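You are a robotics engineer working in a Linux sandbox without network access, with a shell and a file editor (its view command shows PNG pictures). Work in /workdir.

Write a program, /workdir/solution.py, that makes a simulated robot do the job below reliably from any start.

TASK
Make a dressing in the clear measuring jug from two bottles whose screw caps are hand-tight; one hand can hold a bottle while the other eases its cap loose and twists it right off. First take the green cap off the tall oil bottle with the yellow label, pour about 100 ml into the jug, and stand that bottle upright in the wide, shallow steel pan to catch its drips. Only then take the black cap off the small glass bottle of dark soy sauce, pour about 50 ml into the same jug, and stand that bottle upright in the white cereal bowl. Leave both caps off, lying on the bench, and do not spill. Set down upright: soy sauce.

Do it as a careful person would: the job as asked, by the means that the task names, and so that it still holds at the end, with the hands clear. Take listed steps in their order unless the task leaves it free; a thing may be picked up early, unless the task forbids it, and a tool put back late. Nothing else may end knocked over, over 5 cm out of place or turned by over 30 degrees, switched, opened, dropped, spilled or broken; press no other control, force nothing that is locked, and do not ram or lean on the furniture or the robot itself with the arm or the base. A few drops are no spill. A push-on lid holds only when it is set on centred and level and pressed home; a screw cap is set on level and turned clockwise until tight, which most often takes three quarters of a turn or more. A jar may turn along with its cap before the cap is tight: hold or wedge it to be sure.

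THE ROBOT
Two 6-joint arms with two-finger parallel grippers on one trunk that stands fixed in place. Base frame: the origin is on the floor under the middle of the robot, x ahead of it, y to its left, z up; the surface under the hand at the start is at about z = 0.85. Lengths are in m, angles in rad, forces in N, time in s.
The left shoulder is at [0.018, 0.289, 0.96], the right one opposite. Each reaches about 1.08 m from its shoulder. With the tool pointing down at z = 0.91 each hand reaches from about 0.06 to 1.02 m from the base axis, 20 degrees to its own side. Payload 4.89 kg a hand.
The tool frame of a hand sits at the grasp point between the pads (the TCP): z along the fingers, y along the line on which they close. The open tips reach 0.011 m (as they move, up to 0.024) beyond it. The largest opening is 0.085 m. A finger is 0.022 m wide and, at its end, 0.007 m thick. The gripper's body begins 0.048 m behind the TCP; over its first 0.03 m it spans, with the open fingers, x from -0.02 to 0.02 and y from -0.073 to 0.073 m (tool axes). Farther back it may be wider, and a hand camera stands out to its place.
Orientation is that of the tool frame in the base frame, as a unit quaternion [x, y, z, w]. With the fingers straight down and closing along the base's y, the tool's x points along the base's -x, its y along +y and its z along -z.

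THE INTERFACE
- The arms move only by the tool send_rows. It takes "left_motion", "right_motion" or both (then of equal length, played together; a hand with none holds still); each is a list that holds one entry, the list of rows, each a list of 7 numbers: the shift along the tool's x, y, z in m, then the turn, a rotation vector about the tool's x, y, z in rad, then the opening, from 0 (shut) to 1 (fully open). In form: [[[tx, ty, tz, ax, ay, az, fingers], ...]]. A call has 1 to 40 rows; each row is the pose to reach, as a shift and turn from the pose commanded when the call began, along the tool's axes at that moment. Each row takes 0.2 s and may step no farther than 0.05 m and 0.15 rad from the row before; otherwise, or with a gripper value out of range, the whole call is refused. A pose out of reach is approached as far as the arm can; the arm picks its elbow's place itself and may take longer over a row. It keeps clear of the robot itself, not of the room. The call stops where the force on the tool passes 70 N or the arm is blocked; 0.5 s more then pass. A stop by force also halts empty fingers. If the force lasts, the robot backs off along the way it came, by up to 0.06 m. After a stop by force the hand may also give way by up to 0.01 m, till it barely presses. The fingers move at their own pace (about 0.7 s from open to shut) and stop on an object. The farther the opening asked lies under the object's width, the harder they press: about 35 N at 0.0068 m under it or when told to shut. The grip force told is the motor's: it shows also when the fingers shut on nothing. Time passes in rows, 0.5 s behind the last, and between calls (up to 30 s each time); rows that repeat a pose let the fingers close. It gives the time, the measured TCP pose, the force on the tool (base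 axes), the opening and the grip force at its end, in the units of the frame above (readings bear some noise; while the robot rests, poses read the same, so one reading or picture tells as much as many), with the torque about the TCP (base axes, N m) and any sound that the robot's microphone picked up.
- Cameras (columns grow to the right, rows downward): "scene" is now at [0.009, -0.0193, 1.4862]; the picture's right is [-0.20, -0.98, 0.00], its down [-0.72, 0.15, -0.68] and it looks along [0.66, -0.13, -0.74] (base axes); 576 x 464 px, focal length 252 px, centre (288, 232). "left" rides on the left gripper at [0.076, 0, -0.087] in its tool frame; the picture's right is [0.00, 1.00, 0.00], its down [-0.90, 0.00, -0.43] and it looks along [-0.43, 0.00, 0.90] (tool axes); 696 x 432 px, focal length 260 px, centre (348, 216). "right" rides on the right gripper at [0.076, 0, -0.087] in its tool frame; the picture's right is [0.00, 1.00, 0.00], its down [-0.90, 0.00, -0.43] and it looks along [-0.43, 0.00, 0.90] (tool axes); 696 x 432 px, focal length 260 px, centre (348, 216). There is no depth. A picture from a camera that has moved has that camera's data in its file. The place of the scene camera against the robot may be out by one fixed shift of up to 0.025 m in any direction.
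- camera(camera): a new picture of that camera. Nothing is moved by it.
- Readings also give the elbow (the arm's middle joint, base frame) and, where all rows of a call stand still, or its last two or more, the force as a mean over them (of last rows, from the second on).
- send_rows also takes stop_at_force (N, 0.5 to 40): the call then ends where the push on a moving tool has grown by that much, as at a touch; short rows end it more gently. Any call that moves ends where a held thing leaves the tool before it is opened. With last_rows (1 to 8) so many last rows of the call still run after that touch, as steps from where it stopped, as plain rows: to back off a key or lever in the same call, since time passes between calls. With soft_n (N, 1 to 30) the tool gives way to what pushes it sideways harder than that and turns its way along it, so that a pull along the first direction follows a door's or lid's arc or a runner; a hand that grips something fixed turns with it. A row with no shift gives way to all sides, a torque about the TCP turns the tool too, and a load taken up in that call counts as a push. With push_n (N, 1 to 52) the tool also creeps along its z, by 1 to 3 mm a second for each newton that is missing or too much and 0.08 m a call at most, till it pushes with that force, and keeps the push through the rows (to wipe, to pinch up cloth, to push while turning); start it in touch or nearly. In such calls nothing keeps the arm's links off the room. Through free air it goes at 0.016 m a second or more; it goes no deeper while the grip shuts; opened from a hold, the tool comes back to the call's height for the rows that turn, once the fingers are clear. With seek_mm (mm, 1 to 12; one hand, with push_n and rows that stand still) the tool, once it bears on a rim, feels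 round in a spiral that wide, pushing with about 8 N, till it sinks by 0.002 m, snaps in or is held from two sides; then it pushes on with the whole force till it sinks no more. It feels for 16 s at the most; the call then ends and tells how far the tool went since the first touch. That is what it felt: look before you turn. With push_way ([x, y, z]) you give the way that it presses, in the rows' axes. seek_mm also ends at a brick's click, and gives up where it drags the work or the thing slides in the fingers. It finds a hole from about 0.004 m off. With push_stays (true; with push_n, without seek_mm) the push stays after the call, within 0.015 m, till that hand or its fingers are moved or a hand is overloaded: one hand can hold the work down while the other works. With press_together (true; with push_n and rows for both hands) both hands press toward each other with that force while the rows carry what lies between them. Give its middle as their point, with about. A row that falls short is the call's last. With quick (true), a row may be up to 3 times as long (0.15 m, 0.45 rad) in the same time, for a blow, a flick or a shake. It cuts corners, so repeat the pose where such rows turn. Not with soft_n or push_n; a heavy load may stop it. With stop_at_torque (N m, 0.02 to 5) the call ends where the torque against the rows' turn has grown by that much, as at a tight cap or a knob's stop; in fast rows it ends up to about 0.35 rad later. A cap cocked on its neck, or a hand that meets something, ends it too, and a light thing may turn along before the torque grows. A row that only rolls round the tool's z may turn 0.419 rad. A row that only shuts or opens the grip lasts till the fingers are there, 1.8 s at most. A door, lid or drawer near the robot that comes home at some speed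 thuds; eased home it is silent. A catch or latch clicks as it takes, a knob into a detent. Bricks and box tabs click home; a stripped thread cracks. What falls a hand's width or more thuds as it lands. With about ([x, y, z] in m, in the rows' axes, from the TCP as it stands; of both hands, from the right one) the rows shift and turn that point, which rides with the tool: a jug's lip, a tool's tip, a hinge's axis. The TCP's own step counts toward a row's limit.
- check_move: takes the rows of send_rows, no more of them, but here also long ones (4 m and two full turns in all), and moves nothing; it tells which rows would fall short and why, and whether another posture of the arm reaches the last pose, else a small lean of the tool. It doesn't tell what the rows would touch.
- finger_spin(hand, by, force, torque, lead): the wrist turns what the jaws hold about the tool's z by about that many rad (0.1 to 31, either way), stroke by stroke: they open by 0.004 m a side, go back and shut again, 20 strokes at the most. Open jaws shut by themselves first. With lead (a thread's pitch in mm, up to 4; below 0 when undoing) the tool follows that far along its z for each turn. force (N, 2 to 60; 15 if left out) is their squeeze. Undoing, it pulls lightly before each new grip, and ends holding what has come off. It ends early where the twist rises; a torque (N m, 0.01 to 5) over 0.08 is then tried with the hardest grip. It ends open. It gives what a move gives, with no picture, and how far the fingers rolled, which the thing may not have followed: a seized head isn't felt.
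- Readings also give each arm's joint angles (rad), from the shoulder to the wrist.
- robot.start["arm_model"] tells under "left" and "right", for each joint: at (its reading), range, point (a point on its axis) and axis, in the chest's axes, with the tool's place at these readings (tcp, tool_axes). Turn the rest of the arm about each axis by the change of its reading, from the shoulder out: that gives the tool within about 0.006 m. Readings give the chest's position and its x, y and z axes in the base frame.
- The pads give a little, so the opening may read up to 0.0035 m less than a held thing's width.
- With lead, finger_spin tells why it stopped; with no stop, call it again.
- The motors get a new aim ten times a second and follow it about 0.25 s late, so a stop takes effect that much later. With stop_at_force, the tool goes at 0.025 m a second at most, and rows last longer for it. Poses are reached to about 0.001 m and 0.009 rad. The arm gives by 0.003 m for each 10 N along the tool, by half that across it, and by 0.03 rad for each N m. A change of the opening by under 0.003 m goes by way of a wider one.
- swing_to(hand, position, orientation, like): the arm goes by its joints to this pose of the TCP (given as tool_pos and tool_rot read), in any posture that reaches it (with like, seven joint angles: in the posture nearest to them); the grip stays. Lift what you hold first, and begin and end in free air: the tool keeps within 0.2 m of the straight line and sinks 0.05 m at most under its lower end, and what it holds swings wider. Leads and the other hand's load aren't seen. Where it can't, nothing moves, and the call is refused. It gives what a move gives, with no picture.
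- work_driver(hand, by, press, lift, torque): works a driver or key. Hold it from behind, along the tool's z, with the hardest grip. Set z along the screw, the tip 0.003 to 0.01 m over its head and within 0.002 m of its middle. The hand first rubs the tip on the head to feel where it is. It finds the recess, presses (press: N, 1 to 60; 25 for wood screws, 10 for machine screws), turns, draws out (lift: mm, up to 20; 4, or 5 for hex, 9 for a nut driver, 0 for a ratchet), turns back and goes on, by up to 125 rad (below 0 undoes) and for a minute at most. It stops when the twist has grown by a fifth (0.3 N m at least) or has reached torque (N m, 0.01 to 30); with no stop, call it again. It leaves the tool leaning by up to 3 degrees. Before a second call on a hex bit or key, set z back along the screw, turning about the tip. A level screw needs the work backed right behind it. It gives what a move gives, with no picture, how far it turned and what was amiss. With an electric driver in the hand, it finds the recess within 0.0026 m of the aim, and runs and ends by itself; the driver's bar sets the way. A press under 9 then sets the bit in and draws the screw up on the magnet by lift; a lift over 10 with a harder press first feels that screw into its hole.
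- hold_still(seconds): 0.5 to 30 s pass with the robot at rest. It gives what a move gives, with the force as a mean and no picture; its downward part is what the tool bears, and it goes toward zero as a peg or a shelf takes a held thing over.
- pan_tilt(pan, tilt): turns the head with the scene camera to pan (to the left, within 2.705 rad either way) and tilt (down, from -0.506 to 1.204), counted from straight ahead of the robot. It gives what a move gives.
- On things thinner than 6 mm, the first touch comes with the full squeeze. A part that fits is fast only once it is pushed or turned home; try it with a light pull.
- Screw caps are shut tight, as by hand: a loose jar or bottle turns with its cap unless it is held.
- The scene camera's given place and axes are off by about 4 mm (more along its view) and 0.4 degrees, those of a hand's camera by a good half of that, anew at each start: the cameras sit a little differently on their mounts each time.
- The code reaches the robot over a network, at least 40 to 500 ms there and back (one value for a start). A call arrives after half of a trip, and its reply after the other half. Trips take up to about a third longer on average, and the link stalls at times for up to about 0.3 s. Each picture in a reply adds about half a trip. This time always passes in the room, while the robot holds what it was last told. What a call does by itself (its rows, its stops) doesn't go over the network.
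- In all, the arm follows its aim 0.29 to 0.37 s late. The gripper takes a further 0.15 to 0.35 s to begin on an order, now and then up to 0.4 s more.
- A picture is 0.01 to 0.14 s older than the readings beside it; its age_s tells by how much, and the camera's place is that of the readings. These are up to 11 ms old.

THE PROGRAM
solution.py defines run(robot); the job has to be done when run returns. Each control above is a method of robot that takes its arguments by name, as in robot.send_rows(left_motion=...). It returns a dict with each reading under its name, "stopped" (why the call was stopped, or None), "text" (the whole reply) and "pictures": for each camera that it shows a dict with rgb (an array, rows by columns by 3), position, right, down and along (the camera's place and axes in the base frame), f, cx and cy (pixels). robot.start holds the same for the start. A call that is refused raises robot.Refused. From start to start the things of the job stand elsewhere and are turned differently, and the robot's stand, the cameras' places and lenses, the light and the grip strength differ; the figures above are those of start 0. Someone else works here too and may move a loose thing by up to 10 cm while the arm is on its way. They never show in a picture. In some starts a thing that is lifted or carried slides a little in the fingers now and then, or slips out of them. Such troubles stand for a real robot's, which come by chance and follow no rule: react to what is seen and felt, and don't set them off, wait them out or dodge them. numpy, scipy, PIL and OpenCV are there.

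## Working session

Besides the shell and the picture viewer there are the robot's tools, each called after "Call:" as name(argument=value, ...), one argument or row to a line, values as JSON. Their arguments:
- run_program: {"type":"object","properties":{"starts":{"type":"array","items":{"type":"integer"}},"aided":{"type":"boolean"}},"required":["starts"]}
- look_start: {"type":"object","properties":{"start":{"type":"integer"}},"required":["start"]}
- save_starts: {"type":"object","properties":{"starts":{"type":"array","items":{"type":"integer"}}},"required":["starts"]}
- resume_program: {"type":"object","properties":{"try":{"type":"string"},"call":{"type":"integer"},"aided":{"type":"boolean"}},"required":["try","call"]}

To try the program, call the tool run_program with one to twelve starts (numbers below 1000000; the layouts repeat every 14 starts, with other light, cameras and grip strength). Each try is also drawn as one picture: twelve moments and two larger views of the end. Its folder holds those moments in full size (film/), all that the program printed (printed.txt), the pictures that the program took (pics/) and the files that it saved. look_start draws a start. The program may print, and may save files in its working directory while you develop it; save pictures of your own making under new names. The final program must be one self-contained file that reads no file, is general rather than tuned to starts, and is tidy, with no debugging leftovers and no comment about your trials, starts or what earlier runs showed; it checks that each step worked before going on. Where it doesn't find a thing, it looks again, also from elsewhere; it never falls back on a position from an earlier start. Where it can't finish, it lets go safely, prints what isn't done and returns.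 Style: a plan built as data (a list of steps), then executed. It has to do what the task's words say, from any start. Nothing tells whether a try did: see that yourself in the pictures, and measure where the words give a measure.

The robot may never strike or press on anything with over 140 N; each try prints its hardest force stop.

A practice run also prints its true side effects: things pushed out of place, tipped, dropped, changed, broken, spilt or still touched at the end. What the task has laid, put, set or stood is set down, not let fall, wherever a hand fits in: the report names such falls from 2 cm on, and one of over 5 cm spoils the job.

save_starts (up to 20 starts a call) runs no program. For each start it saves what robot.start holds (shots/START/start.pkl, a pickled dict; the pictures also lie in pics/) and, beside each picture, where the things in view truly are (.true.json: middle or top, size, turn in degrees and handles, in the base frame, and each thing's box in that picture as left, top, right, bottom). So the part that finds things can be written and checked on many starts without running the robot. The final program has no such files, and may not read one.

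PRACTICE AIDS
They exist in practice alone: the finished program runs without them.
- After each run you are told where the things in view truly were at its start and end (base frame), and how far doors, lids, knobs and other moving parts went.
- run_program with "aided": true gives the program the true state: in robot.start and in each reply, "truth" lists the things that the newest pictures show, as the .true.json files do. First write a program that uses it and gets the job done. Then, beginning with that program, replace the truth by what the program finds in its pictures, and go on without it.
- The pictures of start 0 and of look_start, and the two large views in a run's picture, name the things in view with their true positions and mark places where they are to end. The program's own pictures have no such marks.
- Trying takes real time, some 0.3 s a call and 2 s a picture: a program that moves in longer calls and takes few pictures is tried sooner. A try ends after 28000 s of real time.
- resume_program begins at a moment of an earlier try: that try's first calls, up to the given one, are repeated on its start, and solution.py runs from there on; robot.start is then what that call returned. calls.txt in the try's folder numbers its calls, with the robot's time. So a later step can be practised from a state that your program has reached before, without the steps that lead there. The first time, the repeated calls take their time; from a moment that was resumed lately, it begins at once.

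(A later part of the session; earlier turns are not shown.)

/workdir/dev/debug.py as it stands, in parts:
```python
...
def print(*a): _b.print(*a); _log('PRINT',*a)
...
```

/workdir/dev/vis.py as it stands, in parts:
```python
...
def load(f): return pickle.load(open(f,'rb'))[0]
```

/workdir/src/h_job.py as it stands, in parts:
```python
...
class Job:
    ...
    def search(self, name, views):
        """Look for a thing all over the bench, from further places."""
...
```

```bash
cd /workdir && grep -H "TRUTH MOVED\|FORCED" runs/012_start*/log.txt | cut -c1-200; echo; grep -H "inhand" runs/012_start*/log.txt | sed 's/runs.012_start//; s/.log.txt//' | cut -c1-130 | awk '{print}' | head -150
```

```text
runs/012_start14/log.txt:   0.0 #0 FORCED HANDOVER
runs/012_start17/log.txt:   0.0 #0 FORCED HANDOVER
runs/012_start20/log.txt: 208.4 #91    TRUTH MOVED bowl [ 0.684 -0.057  0.86 ] -87.0 seen 89 -> [ 0.675 -0.06   0.858] -105.0 None
runs/012_start20/log.txt: 401.3 #151    TRUTH MOVED bowl [ 0.675 -0.06   0.858] -105.0 seen 148 -> [ 0.669 -0.087  0.86 ] -88.0 None
runs/012_start25/log.txt:   0.0 #0 FORCED HANDOVER

14:  60.1 #28    inhand right oil [  2.   0. 144.] tilt 0 model 0 gap 0.036 z 1.131
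14: 102.4 #53    inhand right oil [ -1.  -0. 144.] tilt 0 model 0 gap 0.0365 z 1.130
14: 117.7 #61    inhand left oil [18. -0. -1.] tilt 0 model 0 gap 0.0758 z 0.969
14: 117.7 #61    inhand right oil [ -0.  -1. 143.] tilt 0 model 0 gap 0.0365 z 1.130
14: 142.3 #63    inhand left oil [17. -0. -1.] tilt 0 model 0 gap 0.0758 z 0.969
14: 142.3 #63    inhand right oilcap [ 1.  0. 13.] tilt 0 model 0 gap 0.0365 z 1.139
15:  59.2 #30    inhand right oil [ -2.  -1. 143.] tilt 0 model 0 gap 0.036 z 1.130
15: 101.9 #55    inhand right oil [  1.   0. 144.] tilt 1 model 0 gap 0.0364 z 1.131
15: 115.1 #63    inhand left oil [18. -0. -0.] tilt 0 model 0 gap 0.076 z 0.969
15: 115.1 #63    inhand right oil [ -0.   1. 144.] tilt 0 model 0 gap 0.0364 z 1.131
15: 139.0 #65    inhand left oil [17.  0. -0.] tilt 0 model 0 gap 0.076 z 0.969
15: 139.0 #65    inhand right oilcap [-0.  0. 14.] tilt 1 model 0 gap 0.0364 z 1.140
15: 346.5 #151    inhand left oil [ 9. -1. -1.] tilt 0 model 0 gap 0.0758 z 1.013
15: 410.2 #189    inhand right soy [-0.  1. 98.] tilt 1 model 0 gap 0.0276 z 1.040
15: 423.7 #197    inhand left soy [ 5.  1. -2.] tilt 1 model 0 gap 0.0451 z 0.937
15: 423.7 #197    inhand right soy [-0.  1. 98.] tilt 1 model 0 gap 0.0276 z 1.040
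15: 447.9 #199    inhand left soy [ 5.  0. -2.] tilt 0 model 0 gap 0.0443 z 0.937
15: 447.9 #199    inhand right soycap [-1. -1. 13.] tilt 0 model 0 gap 0.0274 z 1.048
15: 490.7 #223    inhand left soy [-2.  0. -2.] tilt 3 model 0 gap 0.0442 z 1.008
15: 746.1 #328    inhand left soy [-8. -0. -4.] tilt 4 model 0 gap 0.0442 z 1.048
16:  53.4 #28    inhand right oil [  0.   1. 143.] tilt 0 model 0 gap 0.0364 z 1.130
16:  96.5 #53    inhand right oil [ -1.  -1. 143.] tilt 0 model 0 gap 0.0365 z 1.130
16: 111.2 #61    inhand left oil [19.  0.  0.] tilt 0 model 0 gap 0.0754 z 0.968
16: 111.2 #61    inhand right oil [ -0.  -0. 143.] tilt 0 model 0 gap 0.0365 z 1.130
16: 136.0 #63    inhand left oil [18. -0. -0.] tilt 0 model 0 gap 0.0754 z 0.968
16: 136.0 #63    inhand right oilcap [-0. -0. 13.] tilt 0 model 0 gap 0.0365 z 1.138
16: 385.9 #160    inhand left oil [13. -0.  0.] tilt 1 model 0 gap 0.0753 z 1.070
16: 439.8 #191    inhand right soy [ 3.  2. 98.] tilt 1 model 0 gap 0.0271 z 1.040
17:  62.3 #28    inhand right oil [ -2.  -1. 144.] tilt 0 model 0 gap 0.036 z 1.131
17:  64.6 #30    inhand right oil [ -3.   1. 144.] tilt 1 model 0 gap 0.0366 z 1.145
17: 104.1 #53    inhand right oil [  1.   0. 144.] tilt 0 model 0 gap 0.0366 z 1.130
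17: 117.9 #61    inhand left oil [19. -0. -1.] tilt 0 model 0 gap 0.0758 z 0.968
17: 117.9 #61    inhand right oil [ -0.   0. 143.] tilt 0 model 0 gap 0.0366 z 1.130
17: 143.9 #63    inhand left oil [18. -1. -1.] tilt 0 model 0 gap 0.0758 z 0.968
17: 143.9 #63    inhand right oilcap [ 0. -0. 13.] tilt 1 model 0 gap 0.0366 z 1.139
17: 437.0 #177    inhand right soy [-4.  1. 98.] tilt 1 model 0 gap 0.027 z 1.040
17: 483.8 #202    inhand right soy [ 2.  0. 99.] tilt 0 model 0 gap 0.0271 z 1.042
17: 499.1 #210    inhand left soy [ 6. -0. -2.] tilt 0 model 0 gap 0.0437 z 0.936
17: 499.1 #210    inhand right soy [ 2. -0. 99.] tilt 0 model 0 gap 0.0271 z 1.042
17: 524.4 #212    inhand left soy [ 6.  0. -2.] tilt 0 model 0 gap 0.0437 z 0.936
17: 524.4 #212    inhand right soycap [ 0.  0. 14.] tilt 0 model 0 gap 0.0271 z 1.051
17: 932.1 #364    inhand right soy [-1.  0. 95.] tilt 0 model 0 gap 0.0219 z 1.037
18:  63.7 #35    inhand right oil [  0.  -1. 145.] tilt 0 model 0 gap 0.0365 z 1.131
18:  75.8 #43    inhand left oil [18.  0. -0.] tilt 0 model 0 gap 0.0751 z 0.969
18:  75.8 #43    inhand right oil [ -0.  -1. 144.] tilt 0 model 0 gap 0.0365 z 1.131
18: 100.6 #45    inhand left oil [17.  0. -1.] tilt 0 model 0 gap 0.0751 z 0.969
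18: 100.6 #45    inhand right oilcap [-1.  0. 14.] tilt 0 model 0 gap 0.0365 z 1.139
18: 394.2 #176    inhand right soy [22.  1. 95.] tilt 0 model 0 gap 0.0272 z 1.040
18: 441.2 #202    inhand right soy [ 1.  0. 98.] tilt 0 model 0 gap 0.0273 z 1.040
18: 454.3 #210    inhand left soy [ 7.  0. -3.] tilt 0 model 0 gap 0.0452 z 0.935
18: 454.3 #210    inhand right soy [ 1.  0. 98.] tilt 0 model 0 gap 0.0273 z 1.040
18: 478.7 #212    inhand left soy [ 7.  0. -3.] tilt 0 model 0 gap 0.0452 z 0.935
18: 478.7 #212    inhand right soycap [-0. -0. 13.] tilt 0 model 0 gap 0.0273 z 1.049
19:  51.5 #28    inhand right oil [  1.   1. 142.] tilt 0 model 0 gap 0.036 z 1.129
19:  94.3 #54    inhand right oil [  0.   1. 143.] tilt 0 model 0 gap 0.0364 z 1.130
19: 107.7 #62    inhand left oil [19. -0. -1.] tilt 0 model 0 gap 0.075 z 0.968
19: 107.7 #62    inhand right oil [  1.   1. 143.] tilt 0 model 0 gap 0.0364 z 1.130
19: 132.8 #64    inhand left oil [18. -0.  0.] tilt 0 model 0 gap 0.075 z 0.968
19: 132.8 #64    inhand right oilcap [-1.  0. 12.] tilt 0 model 0 gap 0.0364 z 1.138
19: 423.2 #186    inhand right soy [20.  1. 96.] tilt 1 model 0 gap 0.027 z 1.040
19: 470.8 #212    inhand right soy [ 1.  0. 99.] tilt 0 model 0 gap 0.0271 z 1.041
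19: 484.0 #220    inhand left soy [ 5.  0. -1.] tilt 1 model 0 gap 0.0439 z 0.937
19: 484.0 #220    inhand right soy [ 1.  1. 99.] tilt 1 model 0 gap 0.0271 z 1.041
19: 508.7 #222    inhand left soy [ 5.  0. -0.] tilt 0 model 1 gap 0.0439 z 0.937
19: 508.7 #222    inhand right soycap [-1.  0. 13.] tilt 0 model 0 gap 0.0271 z 1.048
20:  64.6 #28    inhand right oil [  3.   1. 143.] tilt 0 model 0 gap 0.0365 z 1.130
20: 110.8 #53    inhand right oil [ -1.   1. 142.] tilt 0 model 0 gap 0.0364 z 1.129
20: 126.2 #61    inhand left oil [19. -0. -0.] tilt 0 model 0 gap 0.0755 z 0.969
20: 126.2 #61    inhand right oil [ -1.   1. 143.] tilt 0 model 0 gap 0.0364 z 1.129
20: 152.0 #63    inhand left oil [18.  0. -0.] tilt 0 model 0 gap 0.0752 z 0.968
20: 152.0 #63    inhand right oilcap [ 0.  0. 12.] tilt 1 model 0 gap 0.0364 z 1.139
20: 188.9 #81    inhand left oil [-14.   0.   1.] tilt 0 model 0 gap 0.0752 z 1.002
20: 460.4 #178    inhand right soy [20.  1. 96.] tilt 1 model 0 gap 0.0276 z 1.040
20: 515.8 #204    inhand right soy [-1.  1. 99.] tilt 0 model 0 gap 0.0274 z 1.041
20: 532.1 #212    inhand left soy [ 7. -0. -1.] tilt 0 model 0 gap 0.0455 z 0.935
20: 532.1 #212    inhand right soy [-0.  1. 99.] tilt 0 model 0 gap 0.0274 z 1.041
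20: 557.3 #214    inhand left soy [ 7. -0. -1.] tilt 0 model 0 gap 0.0455 z 0.935
20: 557.3 #214    inhand right soycap [ 1. -0. 13.] tilt 0 model 0 gap 0.0274 z 1.049
21:  60.1 #28    inhand right oil [  2.   0. 143.] tilt 0 model 0 gap 0.0359 z 1.130
21:  87.7 #46    inhand right oil [  1.  -0. 144.] tilt 0 model 0 gap 0.0366 z 1.131
21: 130.1 #71    inhand right oil [  1.  -1. 143.] tilt 0 model 0 gap 0.0364 z 1.130
21: 143.4 #79    inhand left oil [18.  0. -2.] tilt 0 model 0 gap 0.0753 z 0.969
21: 143.4 #79    inhand right oil [  1.  -0. 143.] tilt 0 model 0 gap 0.0364 z 1.130
21: 168.1 #81    inhand left oil [17.  0. -2.] tilt 0 model 0 gap 0.0753 z 0.969
21: 168.1 #81    inhand right oilcap [-1. -1. 14.] tilt 0 model 0 gap 0.0364 z 1.139
21: 449.6 #197    inhand right soy [ 3. -1. 98.] tilt 0 model 0 gap 0.0276 z 1.040
22:  62.6 #28    inhand right oil [ 32.  -0. 140.] tilt 0 model 0 gap 0.0364 z 1.130
22: 101.2 #53    inhand right oil [ -1.  -1. 143.] tilt 0 model 0 gap 0.0365 z 1.130
22: 114.5 #61    inhand left oil [18. -1.  0.] tilt 0 model 0 gap 0.0758 z 0.969
22: 114.5 #61    inhand right oil [ -1.   0. 143.] tilt 0 model 0 gap 0.0365 z 1.130
22: 139.2 #63    inhand left oil [17. -1.  1.] tilt 0 model 0 gap 0.0758 z 0.969
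22: 139.2 #63    inhand right oilcap [-1. -1. 13.] tilt 0 model 0 gap 0.0365 z 1.139
22: 509.1 #223    inhand right soy [ 0. -1. 98.] tilt 1 model 0 gap 0.027 z 1.040
22: 548.4 #248    inhand right soy [-1.  1. 97.] tilt 0 model 0 gap 0.0268 z 1.039
22: 561.2 #256    inhand left soy [ 7. -0. -0.] tilt 0 model 0 gap 0.0452 z 0.935
22: 561.2 #256    inhand right soy [-1.  1. 97.] tilt 0 model 0 gap 0.0268 z 1.039
22: 585.3 #258    inhand left soy [ 7. -0. -0.] tilt 0 model 0 gap 0.0452 z 0.935
22: 585.3 #258    inhand right soycap [-0. -0. 11.] tilt 0 model 0 gap 0.0268 z 1.048
23:  47.4 #28    inhand right oil [  0.   0. 145.] tilt 0 model 0 gap 0.0362 z 1.131
23:  71.8 #46    inhand right oil [ -1.  -0. 143.] tilt 0 model 0 gap 0.0361 z 1.130
23: 114.6 #72    inhand right oil [ -0.  -0. 145.] tilt 0 model 0 gap 0.0359 z 1.131
23: 127.2 #80    inhand left oil [19.  1.  0.] tilt 0 model 0 gap 0.0759 z 0.968
23: 127.2 #80    inhand right oil [ -1.  -0. 144.] tilt 0 model 0 gap 0.0359 z 1.131
23: 151.0 #82    inhand left oil [18.  0.  0.] tilt 0 model 0 gap 0.0759 z 0.968
23: 151.0 #82    inhand right oilcap [-1. -0. 13.] tilt 0 model 0 gap 0.0359 z 1.139
23: 387.8 #174    inhand left oil [13. -0. -1.] tilt 0 model 0 gap 0.0759 z 1.003
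23: 462.6 #215    inhand right oil [ 77.   0. 115.] tilt 0 model 0 gap 0.031 z 1.125
23: 469.9 #219    inhand right oil [ 82.  -0. 123.] tilt 0 model 0 gap 0.0302 z 1.229
23: 476.2 #223    inhand right oil [ 82.   1. 121.] tilt 0 model 0 gap 0.0302 z 1.137
23: 500.1 #240    inhand right soy [-0. -1. 99.] tilt 0 model 0 gap 0.0276 z 1.041
23: 539.5 #265    inhand right soy [-1.  1. 98.] tilt 0 model 0 gap 0.0276 z 1.040
23: 552.8 #273    inhand left soy [ 8.  0. -1.] tilt 0 model 0 gap 0.0447 z 0.934
23: 552.8 #273    inhand right soy [-1.  0. 98.] tilt 0 model 0 gap 0.0276 z 1.040
23: 576.7 #275    inhand left soy [ 8.  0. -1.] tilt 0 model 0 gap 0.0447 z 0.934
23: 576.7 #275    inhand right soycap [-1.  0. 13.] tilt 1 model 0 gap 0.0276 z 1.048
24:  63.0 #30    inhand right oil [  3.   1. 143.] tilt 1 model 0 gap 0.0358 z 1.130
24:  91.1 #48    inhand right oil [  2.   1. 143.] tilt 1 model 0 gap 0.0368 z 1.130
24: 135.0 #74    inhand right oil [  0.   0. 144.] tilt 0 model 0 gap 0.0364 z 1.130
24: 149.3 #82    inhand left oil [19.  0.  0.] tilt 0 model 0 gap 0.0757 z 0.968
24: 149.3 #82    inhand right oil [ -0.   0. 143.] tilt 0 model 0 gap 0.0364 z 1.130
24: 173.2 #84    inhand left oil [18.  0.  0.] tilt 0 model 0 gap 0.0757 z 0.968
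24: 173.2 #84    inhand right oilcap [ 0.  0. 12.] tilt 0 model 0 gap 0.0364 z 1.139
24: 438.8 #183    inhand left oil [13.  0. -0.] tilt 1 model 0 gap 0.0757 z 1.056
24: 477.5 #207    inhand right soy [-1.  1. 98.] tilt 1 model 0 gap 0.0273 z 1.040
24: 520.4 #232    inhand right soy [ 1.  1. 97.] tilt 1 model 0 gap 0.0272 z 1.039
24: 535.2 #240    inhand left soy [ 6.  0. -3.] tilt 0 model 0 gap 0.0448 z 0.935
24: 535.2 #240    inhand right soy [ 2.  1. 97.] tilt 0 model 0 gap 0.0272 z 1.039
24: 558.8 #242    inhand left soy [ 6. -0. -3.] tilt 0 model 0 gap 0.0448 z 0.935
24: 558.8 #242    inhand right soycap [-1.  0. 12.] tilt 0 model 0 gap 0.0272 z 1.048
24: 910.9 #391    inhand right soy [-0.  0. 96.] tilt 0 model 0 gap 0.022 z 1.037
25:  67.6 #30    inhand right oil [  1.  -0. 144.] tilt 0 model 0 gap 0.0364 z 1.131
25: 112.9 #55    inhand right oil [ -1.  -0. 144.] tilt 0 model 0 gap 0.0366 z 1.130
25: 127.9 #63    inhand left oil [19.  0. -1.] tilt 0 model 0 gap 0.0757 z 0.968
25: 127.9 #63    inhand right oil [ -1.   0. 143.] tilt 0 model 0 gap 0.0366 z 1.130
25: 153.4 #65    inhand left oil [18.  0. -1.] tilt 0 model 0 gap 0.0757 z 0.968
25: 153.4 #65    inhand right oilcap [ 0. -0. 12.] tilt 0 model 0 gap 0.0366 z 1.138
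25: 515.5 #208    inhand right oil [ 77.   0. 114.] tilt 0 model 0 gap 0.031 z 1.124
25: 518.0 #210    inhand right oil [ 89.   3. 125.] tilt 1 model 0 gap 0.0311 z 1.140
25: 577.2 #239    inhand right soy [ 1.  0. 99.] tilt 0 model 0 gap 0.0276 z 1.040
25: 593.3 #247    inhand left soy [ 7. -0. -2.] tilt 0 model 0 gap 0.0454 z 0.935
25: 593.3 #247    inhand right soy [ 1.  0. 98.] tilt 0 model 0 gap 0.0276 z 1.040
25: 617.8 #249    inhand left soy [ 7. -0. -2.] tilt 0 model 0 gap 0.0454 z 0.935
25: 617.8 #249    inhand right soycap [ 1.  0. 10.] tilt 1 model 0 gap 0.0276 z 1.049
25: 992.8 #395    inhand right soy [-1.  0. 96.] tilt 0 model 0 gap 0.0215 z 1.038
```

```bash
cd /workdir && ls runs/012_start21/ | head -80 | tr '\n' ' '; echo; ls runs/012_start21/pics | sed -n '60,200p' | tr '\n' ' '; echo; sed -n '192,210p' runs/012_start21/calls.txt | cut -c1-250; cat dev/mont.py
```

```text
calls.txt dbg.pkl film film.png h079.pkl h101.pkl h106.pkl h109.pkl h112.pkl h115.pkl h118.pkl h121.pkl h124.pkl h127.pkl h130.pkl h133.pkl h136.pkl h139.pkl h142.pkl h145.pkl h148.pkl h151.pkl h154.pkl h157.pkl h160.pkl h163.pkl h166.pkl h171.pkl h176.pkl h178.pkl log.txt pics printed.txt solution.py v003.pkl v006.pkl v009.pkl v012.pkl v015.pkl v018.pkl v022.pkl v040.pkl v058.pkl v061.pkl v065.pkl v084.pkl v096.pkl v099.pkl v104.pkl v107.pkl v110.pkl v169.pkl v174.pkl v186.pkl v191.pkl v209.pkl v212.pkl v218.pkl v221.pkl v227.pkl v230.pkl v236.pkl v239.pkl 
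052_right.png 054_right.json 054_right.png 057_right.json 057_right.png 060_scene.json 060_scene.png 062_scene.json 062_scene.png 063_right.json 063_right.png 066_scene.json 066_scene.png 067_right.json 067_right.png 071_scene.json 071_scene.png 072_right.json 072_right.png 074_scene.json 074_scene.png 076_scene.json 076_scene.png 078_right.json 078_right.png 081_scene.json 081_scene.png 083_scene.json 083_scene.png 085_scene.json 085_scene.png 087_left.json 087_left.png 090_right.json 090_right.png 092_right.json 092_right.png 093_right.json 093_right.png 096_right.json 096_right.png 098_right.json 098_right.png 100_right.json 100_right.png 104_scene.json 104_scene.png 106_scene.json 106_scene.png 107_right.json 107_right.png 109_scene.json 109_scene.png 110_right.json 110_right.png 112_left.json 112_left.png 114_scene.json 114_scene.png 115_right.json 115_right.png 117_left.json 117_left.png 118_right.json 118_right.png 121_left.json 121_left.png 122_right.json 122_right.png 124_left.json 124_left.png 128_left.json 128_left.png 131_left.json 131_left.png 135_left.json 135_left.png 138_left.json 138_left.png 141_left.json 141_left.png 145_left.json 145_left.png 148_left.json 148_left.png 151_left.json 151_left.png 155_left.json 155_left.png 158_left.json 158_left.png 161_left.json 161_left.png 165_left.json 165_left.png 168_left.json 168_left.png 171_left.json 171_left.png 175_left.json 175_left.png 178_left.json 178_left.png 181_left.json 181_left.png 185_left.json 185_left.png 187_scene.json 187_scene.png 188_right.json 188_right.png 190_left.json 190_left.png 192_scene.json 192_scene.png 193_right.json 193_right.png 195_left.json 195_left.png 197_left.json 197_left.png 200_scene.json 200_scene.png 202_scene.json 202_scene.png 204_scene.json 204_scene.png 205_right.json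 205_right.png 207_scene.json 207_scene.png 209_scene.json 209_scene.png 210_right.json 210_right.png 212_scene.json 212_scene.png 214_scene.json 214_scene.png 216_right.json 216_right.png 
192 444.1 s send_rows
193 444.4 s camera
194 447.3 s send_rows
195 447.7 s camera
196 449.6 s send_rows
197 449.9 s camera
198 451.9 s send_rows
199 452.2 s camera
200 455.6 s send_rows
201 455.9 s camera
202 459.1 s send_rows
203 459.4 s camera
204 461.3 s send_rows
205 463.5 s send_rows
206 463.8 s camera
207 467.5 s send_rows
208 467.8 s camera
209 468.3 s camera
210 476.7 s send_rows
import sys,pickle
from PIL import Image
# usage: mont.py out cols scale files...
out,cols,sc=sys.argv[1],int(sys.argv[2]),float(sys.argv[3])
ims=[]
for f in sys.argv[4:]:
    crop=None
    if '@' in f: f,c=f.split('@'); crop=tuple(map(int,c.split(',')))
    im=Image.fromarray(pickle.load(open(f,'rb'))[0]['rgb']) if f.endswith('.pkl') else Image.open(f).convert('RGB')
    if crop: im=im.crop(crop)
    ims.append(im.resize((int(im.width*sc),int(im.height*sc)),Image.BICUBIC))
w=max(i.width for i in ims);h=max(i.height for i in ims)
W=Image.new('RGB',(w*cols,h*((len(ims)+cols-1)//cols)))
for i,im in enumerate(ims): W.paste(im,(i%cols*w,i//cols*h))
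W.save(out)
```

```bash
cd /workdir && ls runs/012_start21/pics | grep png | tail -42 | tr '\n' ' '; P=runs/012_start21/pics; python3 - <<'E'
import glob,json
for f in sorted(glob.glob('/workdir/runs/012_start21/pics/*.json'))[-48:-30]:
    j=json.load(open(f)); print(f[-18:], {k:j[k] for k in j if k in('position','clock','age_s')})
E
```

```text
185_left.png 187_scene.png 188_right.png 190_left.png 192_scene.png 193_right.png 195_left.png 197_left.png 200_scene.png 202_scene.png 204_scene.png 205_right.png 207_scene.png 209_scene.png 210_right.png 212_scene.png 214_scene.png 216_right.png 218_right.png 220_right.png 222_right.png 225_scene.png 227_scene.png 228_right.png 230_scene.png 231_right.png 234_scene.png 236_scene.png 237_right.png 239_scene.png 240_right.png 243_scene.png 245_scene.png 246_right.png 248_scene.png 249_right.png 252_scene.png 254_scene.png 255_right.png 257_scene.png 258_right.png 261_scene.png pics/165_left.json {'position': [0.4841, -0.0803, 1.0486], 'age_s': 0.076}
pics/168_left.json {'position': [0.4848, -0.0807, 1.0474], 'age_s': 0.088}
pics/171_left.json {'position': [0.4851, -0.0803, 1.0477], 'age_s': 0.076}
pics/175_left.json {'position': [0.4848, -0.0795, 1.0482], 'age_s': 0.075}
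pics/178_left.json {'position': [0.484, -0.08, 1.0471], 'age_s': 0.093}
pics/181_left.json {'position': [0.4841, -0.0812, 1.056], 'age_s': 0.093}
pics/185_left.json {'position': [0.5423, 0.0236, 1.1521], 'age_s': 0.099}
ics/187_scene.json {'position': [0.0008, -0.0125, 1.4745], 'age_s': 0.096}
ics/188_right.json {'position': [0.7939, -0.1817, 1.2152], 'age_s': 0.082}
pics/190_left.json {'position': [0.7123, 0.1462, 1.1371], 'age_s': 0.089}
ics/192_scene.json {'position': [0.0009, -0.0125, 1.4745], 'age_s': 0.07}
ics/193_right.json {'position': [0.7994, -0.1801, 1.2163], 'age_s': 0.08}
pics/195_left.json {'position': [0.7211, 0.1461, 1.0841], 'age_s': 0.078}
pics/197_left.json {'position': [0.7222, 0.1459, 1.0541], 'age_s': 0.088}
ics/200_scene.json {'position': [0.0006, -0.0125, 1.4745], 'age_s': 0.098}
ics/202_scene.json {'position': [0.0006, -0.0125, 1.4745], 'age_s': 0.072}
ics/204_scene.json {'position': [0.0006, -0.0125, 1.4745], 'age_s': 0.093}
ics/205_right.json {'position': [0.6363, 0.0377, 1.2245], 'age_s': 0.08}
```

```bash
cd /workdir && P=runs/012_start21/pics; python3 dev/mont.py m.png 3 0.8 $P/210_right.png $P/216_right.png $P/218_right.png $P/220_right.png $P/222_right.png $P/225_scene.png $P/228_right.png $P/231_right.png $P/230_scene.png
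```

```text
(no output)
```

View /workdir/m.png

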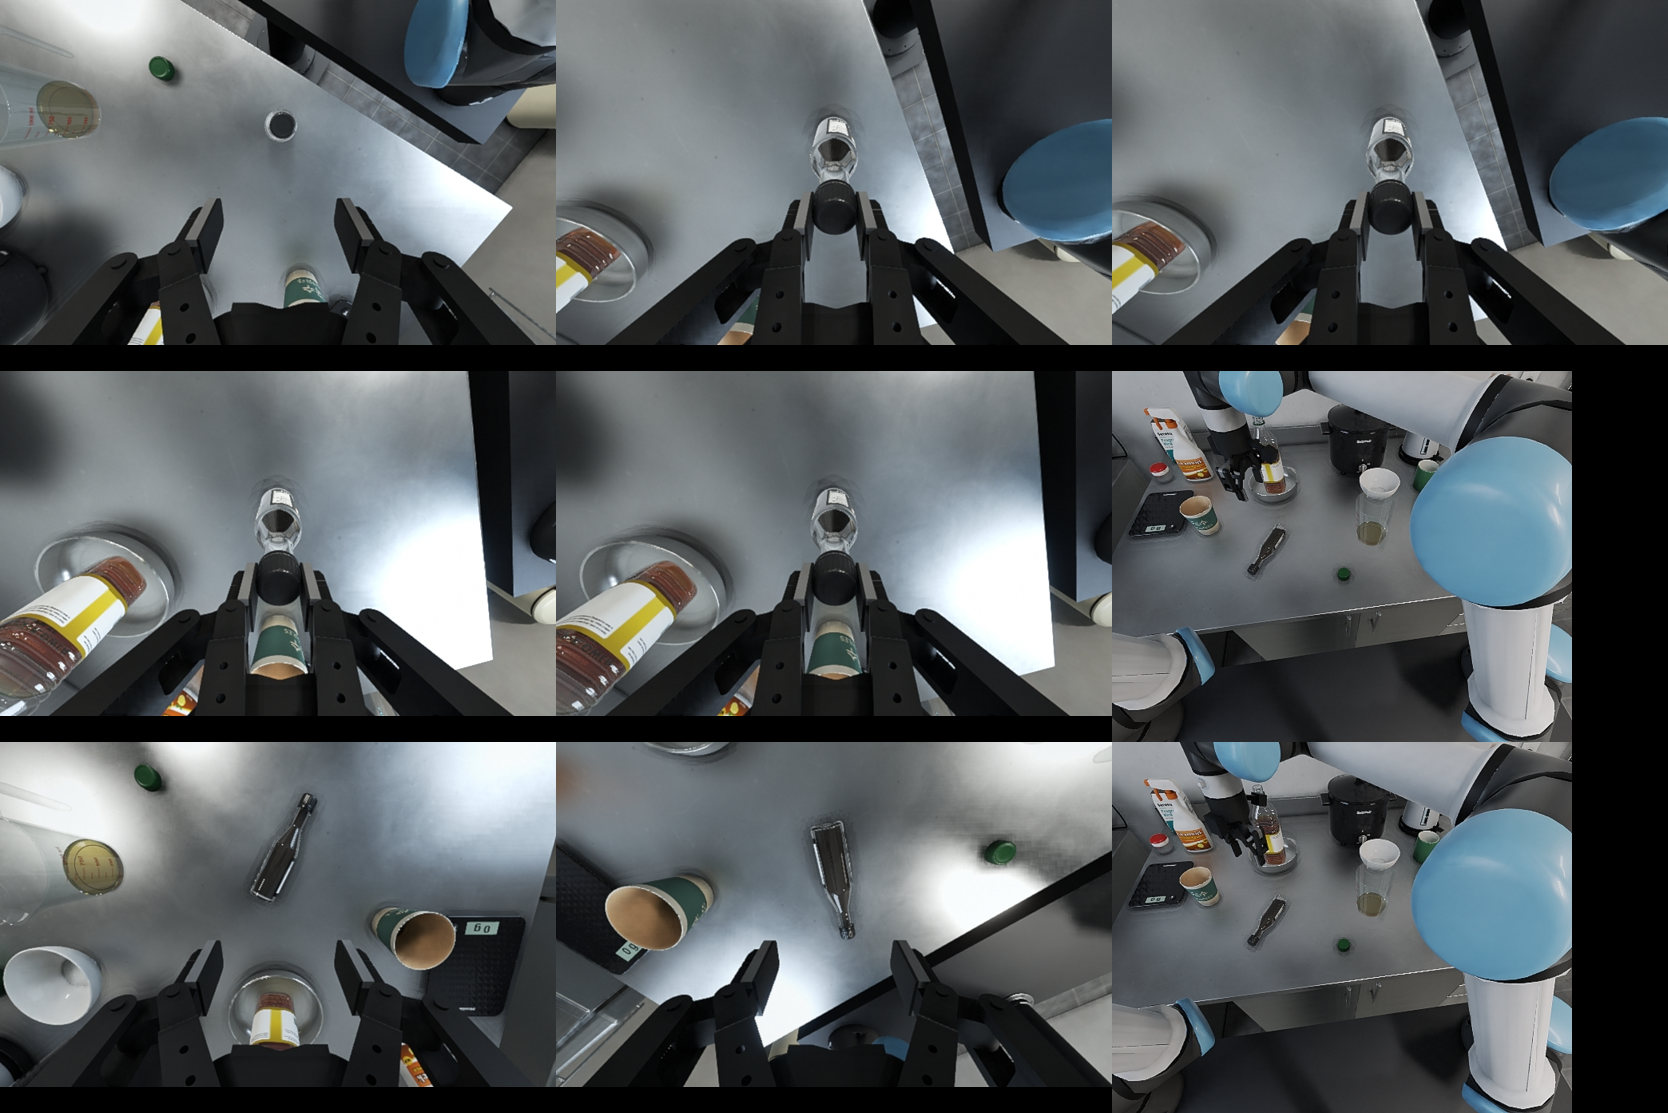

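```bash
cd /workdir && ls runs/012_start16/pics | grep png | awk -F_ '$1>195 && $1<235' | tr '\n' ' '; echo; sed -n '188,204p' runs/012_start16/calls.txt | tr '\n' ';'; python3 - <<'E'
import pickle,glob
for s in (16,21):
  for f in sorted(glob.glob(f'/workdir/runs/012_start{s}/v*.pkl'))[-11:-4]:
    p,h,T=pickle.load(open(f,'rb')); print(s,f[-8:],T.get('soy'),T.get('soycap'))
E
```

```text
196_scene.png 198_scene.png 199_right.png 201_scene.png 203_scene.png 204_right.png 206_scene.png 208_scene.png 210_right.png 212_right.png 214_right.png 216_right.png 219_scene.png 221_scene.png 222_right.png 224_scene.png 226_scene.png 230_scene.png 233_scene.png 
188 437.4 s send_rows;189 437.7 s camera;190 439.8 s send_rows;191 440.0 s camera;192 441.8 s send_rows;193 442.1 s camera;194 445.2 s send_rows;195 445.5 s camera;196 448.4 s send_rows;197 448.7 s camera;198 451.3 s send_rows;199 453.4 s send_rows;200 453.7 s camera;201 458.0 s send_rows;202 458.2 s camera;203 458.6 s camera;204 464.8 s send_rows;16 v086.pkl (array([0.36 , 0.231, 0.941]), 147.0, 0, 86) (array([0.36 , 0.231, 1.027]), 147.0, 0, 86)
16 v091.pkl (array([0.36 , 0.231, 0.941]), 147.0, 0, 91) (array([0.36 , 0.231, 1.027]), 147.0, 0, 86)
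16 v094.pkl (array([0.36 , 0.231, 0.941]), 147.0, 0, 94) (array([0.36 , 0.231, 1.027]), 147.0, 0, 86)
16 v163.pkl (array([0.36 , 0.231, 0.941]), 147.0, 0, 163) (array([0.36 , 0.231, 1.027]), 147.0, 0, 86)
16 v168.pkl (array([0.36 , 0.231, 0.941]), 147.0, 0, 168) (array([0.36 , 0.231, 1.027]), 147.0, 0, 168)
16 v180.pkl (array([0.36 , 0.231, 0.941]), 147.0, 0, 180) (array([0.36 , 0.231, 1.027]), 147.0, 0, 180)
16 v185.pkl (array([0.36 , 0.231, 0.941]), 147.0, 0, 185) (array([0.36 , 0.231, 1.027]), 147.0, 0, 185)
21 v174.pkl (array([0.346, 0.149, 0.941]), -128.0, 0, 174) (array([0.346, 0.149, 1.027]), -128.0, 0, 174)
21 v186.pkl (array([0.346, 0.149, 0.941]), -128.0, 0, 186) (array([0.346, 0.149, 1.027]), -128.0, 0, 186)
21 v191.pkl (array([0.346, 0.149, 0.941]), -128.0, 0, 191) (array([0.346, 0.149, 1.027]), -128.0, 0, 191)
21 v209.pkl (array([0.482, 0.152, 0.873]), -117.0, 90, 209) (array([0.405, 0.191, 0.873]), -117.0, 90, 209)
21 v212.pkl (array([0.482, 0.152, 0.873]), -117.0, 90, 212) (array([0.405, 0.191, 0.873]), -117.0, 90, 212)
21 v218.pkl (array([0.482, 0.152, 0.873]), -117.0, 90, 218) (array([0.405, 0.191, 0.873]), -117.0, 90, 218)
21 v221.pkl (array([0.482, 0.152, 0.873]), -117.0, 90, 221) (array([0.405, 0.191, 0.873]), -117.0, 90, 221)
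```

```bash
cd /workdir && P=runs/012_start16/pics; python3 dev/mont.py m.png 3 0.8 $P/204_right.png $P/210_right.png $P/214_right.png $P/216_right.png $P/219_scene.png $P/221_scene.png $P/222_right.png $P/224_scene.png $P/226_scene.png; cat $P/216_right.json
```

```text
{"position": [0.4778, 0.1018, 1.1277], "right": [-0.9074, 0.4203, -0.002], "down": [0.3794, 0.8211, 0.4265], "along": [0.181, 0.3863, -0.9044], "f": 260.3, "cx": 348.0, "cy": 216.0, "age_s": 0.013}
```

View /workdir/m.png

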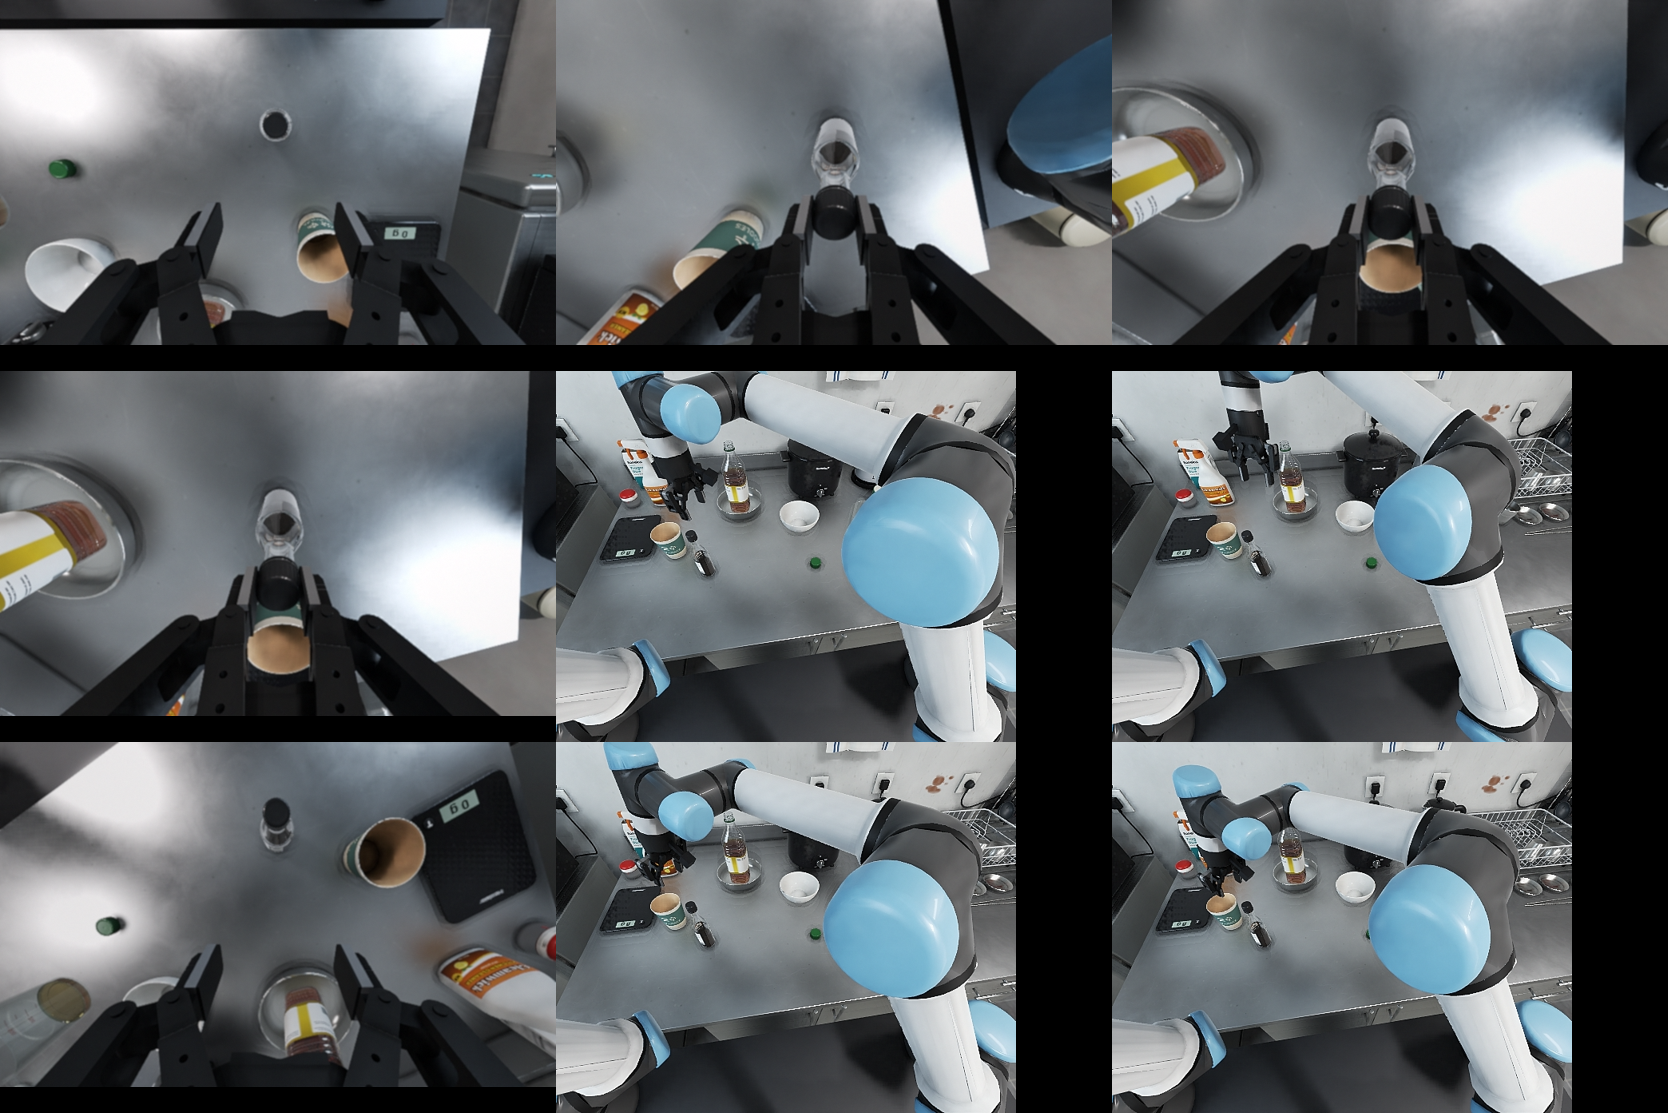

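```bash
cd /workdir && python3 - <<'E'
import re,glob,collections,numpy as np
R=collections.defaultdict(list)
for f in sorted(glob.glob('runs/012_start*/log.txt')):
    s=f.split('start')[1][:2]
    for l in open(f):
        m=re.search(r'#(\d+)\s+locate (.*?) (\d) \[(.*?)\] (\S+) err \[(.*?)\]',l)
        if m:
            e=np.array(m[6].split(),float); R[(m[2],m[3])].append((float(m[5]),np.hypot(*e),s,m[1]))
for k,v in sorted(R.items()):
    good=[x for x in v if x[1]<12]; bad=[x for x in v if x[1]>=12]
    print(k,len(v),'good scores',np.percentile([x[0] for x in good],[0,10,50,100]).round(2) if good else None,'err',np.percentile([x[1] for x in good],[50,90,100]).round(1) if good else None,'BAD',[(x[0],int(x[1]),x[2],x[3]) for x in bad][:14])
E
grep -h "handle" runs/012_start*/log.txt | awk '{print $NF}' | tr '\n' ' '; echo; grep -h "flats" runs/012_start*/log.txt | awk '{print $NF}' | tr '\n' ' '
```

```text
('bowl', '1') 17 good scores [0.64 0.66 0.73 0.76] err [3.  3.6 4.1] BAD []
('bowl', '6') 12 good scores [0.61 0.62 0.68 0.72] err [2.1 3.5 5. ] BAD []
('jug', '1') 80 good scores [0.31 0.34 0.4  0.59] err [3.5 5.5 6.2] BAD []
('jug', '6') 12 good scores [0.36 0.39 0.42 0.47] err [2.9 5.1 5.5] BAD []
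('oil', '1') 50 good scores [0.41 0.53 0.55 0.59] err [1.9 3.2 4.3] BAD []
('oil', '6') 12 good scores [0.49 0.51 0.56 0.62] err [2.9 4.2 7.5] BAD []
('oil cap', '1') 14 good scores [0.4  0.46 0.83 0.85] err [2.3 3.5 3.9] BAD []
('open oil', '1') 29 good scores [0.1  0.28 0.38 0.44] err [1.9 8.  9. ] BAD [(0.16, 30, '14', '66'), (0.1, 32, '15', '68'), (0.09, 24, '16', '66'), (0.39, 22, '16', '180'), (0.1, 25, '17', '66'), (0.07, 33, '18', '48'), (0.24, 660, '18', '165'), (0.04, 24, '19', '67'), (0.31, 609, '20', '169'), (0.09, 14, '21', '84'), (0.41, 28, '21', '186'), (0.12, 28, '22', '66'), (0.21, 704, '22', '214'), (0.15, 28, '23', '85')]
('open soy', '1') 43 good scores [0.35 0.37 0.4  0.63] err [3.  5.  5.7] BAD [(0.21, 25, '15', '202'), (0.21, 21, '17', '215'), (0.17, 17, '18', '215'), (0.14, 26, '19', '225'), (0.13, 18, '20', '217'), (0.18, 18, '22', '261'), (0.2, 20, '23', '278'), (0.24, 31, '24', '245'), (0.18, 26, '25', '252')]
('pan', '1') 27 good scores [0.56 0.57 0.62 0.71] err [3.1 7.5 8.5] BAD [(0.37, 788, '22', '166'), (0.38, 213, '22', '172'), (0.38, 214, '22', '173'), (0.35, 788, '22', '176'), (0.35, 788, '22', '185'), (0.37, 787, '22', '196'), (0.15, 89, '23', '169'), (0.36, 729, '23', '187'), (0.4, 29, '25', '160'), (0.47, 704, '25', '163'), (0.26, 853, '25', '180')]
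('pan', '2') 18 good scores [0.49 0.49 0.53 0.55] err [ 9.2 10.  10. ] BAD [(0.42, 24, '22', '169'), (0.3, 787, '22', '179'), (0.3, 788, '22', '188'), (0.32, 787, '22', '199'), (0.39, 746, '23', '172'), (0.31, 728, '23', '190'), (0.28, 734, '23', '193'), (0.31, 735, '23', '196'), (0.38, 740, '23', '199'), (0.17, 832, '25', '183'), (0.29, 681, '25', '186'), (0.29, 693, '25', '189'), (0.35, 700, '25', '192')]
('pan', '6') 12 good scores [0.46 0.47 0.5  0.55] err [5.  7.1 8.9] BAD []
('soy', '1') 48 good scores [0.39 0.58 0.63 0.93] err [2.1 3.6 4.5] BAD [(0.44, 107, '16', '203'), (0.6, 141, '16', '217'), (0.66, 151, '16', '229'), (0.67, 157, '16', '241'), (0.43, 24, '21', '209'), (0.34, 59, '21', '212'), (0.43, 21, '21', '218'), (0.33, 56, '21', '221'), (0.45, 20, '21', '227'), (0.33, 54, '21', '230'), (0.45, 19, '21', '236'), (0.32, 54, '21', '239')]
('soy', '6') 12 good scores [0.42 0.46 0.48 0.57] err [2.8 3.6 4.6] BAD []
('soy cap', '1') 9 good scores [0.65 0.69 0.73 0.82] err [2.9 5.3 5.7] BAD []
-2 -1 1 118 1 1 0 111 0 -1 -1 0 0 0 0 -1 -1 -1 -1 -1 -1 0 0 0 -1 -1 0 1 1 -2 -1 -1 
4 0 0 -3 -3 15 0 0 3 1 0 -1 4 -1 -3 0 0 2 -5 1 0 2 -9 1 0 -1 -1 1 0 0 0 -3 -7 4 2 0 0 -4 18 0 0 -3 0 -42 -1 -9 1 0 0 -4 -4 4 3 0 8 0 5 14 2 -1 -1 -1 -1 -3 3 
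```

```bash
cd /workdir && awk '/STEP stand the soy/{f=1} f' runs/012_start15/log.txt | cut -c1-170 | head -30; echo; awk '/STEP lay the green/{f=1} f' runs/012_start20/log.txt | grep -v dose | cut -c1-170 | head -32; echo ...; tail -22 runs/012_start20/log.txt | cut -c1-170
```

```text
 733.8 #319 STEP stand the soy sauce bottle in the bowl
 733.8 #319    dish -84 room 0.023
 733.8 #319    route right [ 0.564 -0.338  1.118] 1 top 1.12 room 0.086 0.0s
 736.2 #322    locate bowl 1 [ 0.687 -0.268] 0.74 err [ 1. -1.] 0.4s
 736.2 #322 PRINT stand the soy sauce bottle in the bowl: the left hand has no clear way
 736.2 #322   > recover
 738.6 #323 STEP stand the soy sauce bottle in the bowl
 738.6 #323    dish -81 room 0.027
 738.6 #323    route right [ 0.569 -0.336  1.118] 1 top 1.12 room 0.084 0.0s
 740.1 #326    locate bowl 1 [ 0.686 -0.267] 0.69 err [0. 0.] 0.3s
 740.1 #326    route left [ 0.688 -0.269  1.048] 2 top 1.05 room 0.031 0.1s
 746.1 #328    inhand left soy [-8. -0. -4.] tilt 4 model 0 gap 0.0442 z 1.048
 746.1 #328    route right [ 0.568 -0.335  1.118] 1 top 1.12 room 0.082 0.0s
 747.7 #331    locate bowl 1 [ 0.687 -0.268] 0.67 err [ 1. -1.] 0.3s
 754.0 #334    stop send_rows left [0.6874, -0.2688, 0.9564] [0.7, -1.0, 0.8] 0.0442 stopped in row 12 (left hand): TOUCH 
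 756.0 #336    fingers left 0.085 0.0846 0.1 [0.0, -0.3, -0.1]
 758.3 #338    route left [0.58 0.44 1.3 ] 1 top 1.30 room 0.059 0.0s
 764.0 #340    route right [ 0.734 -0.241  1.143] 1 top 1.14 room 0.067 0.0s
 766.8 #343    locate open soy 1 [ 0.685 -0.27 ] 0.58 err [-1.6  0.6] 0.2s
 766.8 #343    route right [ 0.687 -0.271  1.105] 1 top 1.10 room 0.051 0.0s
 770.8 #346    locate open soy 1 [ 0.687 -0.274] 0.40 err [ 0.5 -2.5] 0.2s
 770.8 #346    route right [ 0.687 -0.271  1.105] 1 top 1.10 room 0.051 0.0s
 778.7 #350    locate open soy 1 [ 0.685 -0.268] 0.42 err [-1.5  2.5] 0.2s
 778.7 #350 STEP take the hands away
 778.7 #350    route left [0.58 0.44 1.3 ] 1 top 1.30 room 0.173 0.0s
 780.7 #352    route right [ 0.42 -0.4   1.28] 1 top 1.28 room 0.059 0.0s
 784.8 #354 PRINT the dressing is made
 784.8 #354 END

 154.9 #66 STEP lay the green cap on the bench
 154.9 #66   > put_aside
 154.9 #66    route right [ 0.34  -0.075  0.907] 2 top 1.15 room 0.005 0.1s
 168.6 #69    stop send_rows right [0.3395, -0.0754, 0.8732] [0.8, 0.1, 0.5] 0.0364 stopped in row 20 (right hand): TOUCH 
 171.2 #71    fingers right 0.07 0.0705 0.1 [-0.2, 0.9, -0.4]
 173.5 #73    route right [ 0.387 -0.048  1.124] 1 top 1.12 room 0.034 0.0s
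 180.3 #76    locate oil cap 1 [ 0.342 -0.071] 0.85 err [2.5 2.6] 0.2s
 180.3 #76 STEP pour 100 ml of oil into the jug
 180.3 #76    route right [ 0.563 -0.104  1.116] 1 top 1.12 room 0.060 0.0s
 184.6 #79    locate jug 1 [ 0.514 -0.131] 0.54 err [3.2 3.5] 0.2s
 184.6 #79    handle 270 err -1
 188.9 #81    inhand left oil [-14.   0.   1.] tilt 0 model 0 gap 0.0752 z 1.002
 188.9 #81    route right [ 0.444 -0.172  1.106] 1 top 1.11 room 0.069 0.0s
 193.3 #84    locate jug 1 [ 0.514 -0.131] 0.40 err [3.2 3.5] 0.2s
 193.3 #84    route left [0.642 0.023 1.07 ] 2 top 1.07 room 0.027 0.1s
 198.6 #86    route right [ 0.444 -0.172  1.106] 1 top 1.11 room 0.096 0.0s
 201.0 #89    locate jug 1 [ 0.514 -0.131] 0.41 err [3.2 3.5] 0.2s
 208.4 #91    TRUTH MOVED bowl [ 0.684 -0.057  0.86 ] -87.0 seen 89 -> [ 0.675 -0.06   0.858] -105.0 None
 208.4 #91    route right [ 0.444 -0.172  1.106] 1 top 1.11 room 0.066 0.0s
 210.9 #94    locate jug 1 [ 0.513 -0.13 ] 0.40 err [2.2 4.5] 0.2s
 401.3 #151    TRUTH MOVED bowl [ 0.675 -0.06   0.858] -105.0 seen 148 -> [ 0.669 -0.087  0.86 ] -88.0 None
 401.3 #151 PRINT poured about 102 ml from the oil bottle
 401.3 #151 STEP stand the oil bottle in the pan
 401.3 #151    dish 3 room 0.058
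 401.3 #151    route right [ 0.777 -0.024  1.267] 2 top 1.27 room 0.032 0.1s
 406.6 #154    locate pan 1 [0.919 0.227] 0.63 err [-1.  0.] 0.6s
 406.6 #154    route left [0.919 0.224 1.056] 2 top 1.06 room 0.027 0.1s
 414.5 #157    locate pan 1 [0.918 0.226] 0.60 err [-2. -1.] 0.7s
 421.5 #160    stop send_rows left [0.9167, 0.2266, 1.0055] [0.4, -0.2, 0.0] 0.075 stopped in row 3 (left hand): TOUCH 
 423.9 #162    fingers left 0.085 0.0855 0.1 [0.3, 0.0, 0.4]
 426.6 #164    route left [0.58 0.44 1.3 ] 2 top 1.30 room 0.032 0.1s
 432.2 #166    route right [ 0.4 -0.3  1.3] 1 top 1.30 room 0.133 0.0s
...
 903.2 #343    locate bowl 1 [ 0.673 -0.086] 0.74 err [3. 2.] 0.5s
 913.1 #346    stop send_rows left [0.6732, -0.0858, 0.9429] [-1.0, -0.1, 0.9] 0.0455 stopped in row 18 (left hand): TOUCH 
 915.8 #348    fingers left 0.085 0.0851 0.0 [-0.5, 0.1, 0.0]
 918.5 #350    route left [0.58 0.44 1.3 ] 1 top 1.30 room 0.051 0.0s
 924.0 #352    route right [ 0.701 -0.038  1.143] 1 top 1.14 room 0.058 0.0s
 927.7 #355    locate open soy 1 [ 0.672 -0.084] 0.55 err [-1.   1.9] 0.2s
 927.7 #355 STEP take the hands away
 927.7 #355    route left [0.58 0.44 1.3 ] 1 top 1.30 room 0.173 0.0s
 935.6 #357 PRINT take the hands away: the right hand has no clear way
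 935.6 #357   > recover
 943.0 #358 STEP take the hands away
 943.0 #358 PRINT take the hands away: the right hand has no clear way
 943.0 #358   > recover
 950.5 #359 STEP take the hands away
 950.5 #359 PRINT take the hands away: the right hand has no clear way
 950.5 #359   > recover
 955.8 #360 STEP take the hands away
 955.8 #360 PRINT take the hands away: the right hand has no clear way
 955.8 #360   > recover
 961.7 #361   > give_up
 961.7 #361 PRINT not done: take the hands away
 961.7 #361 END
```

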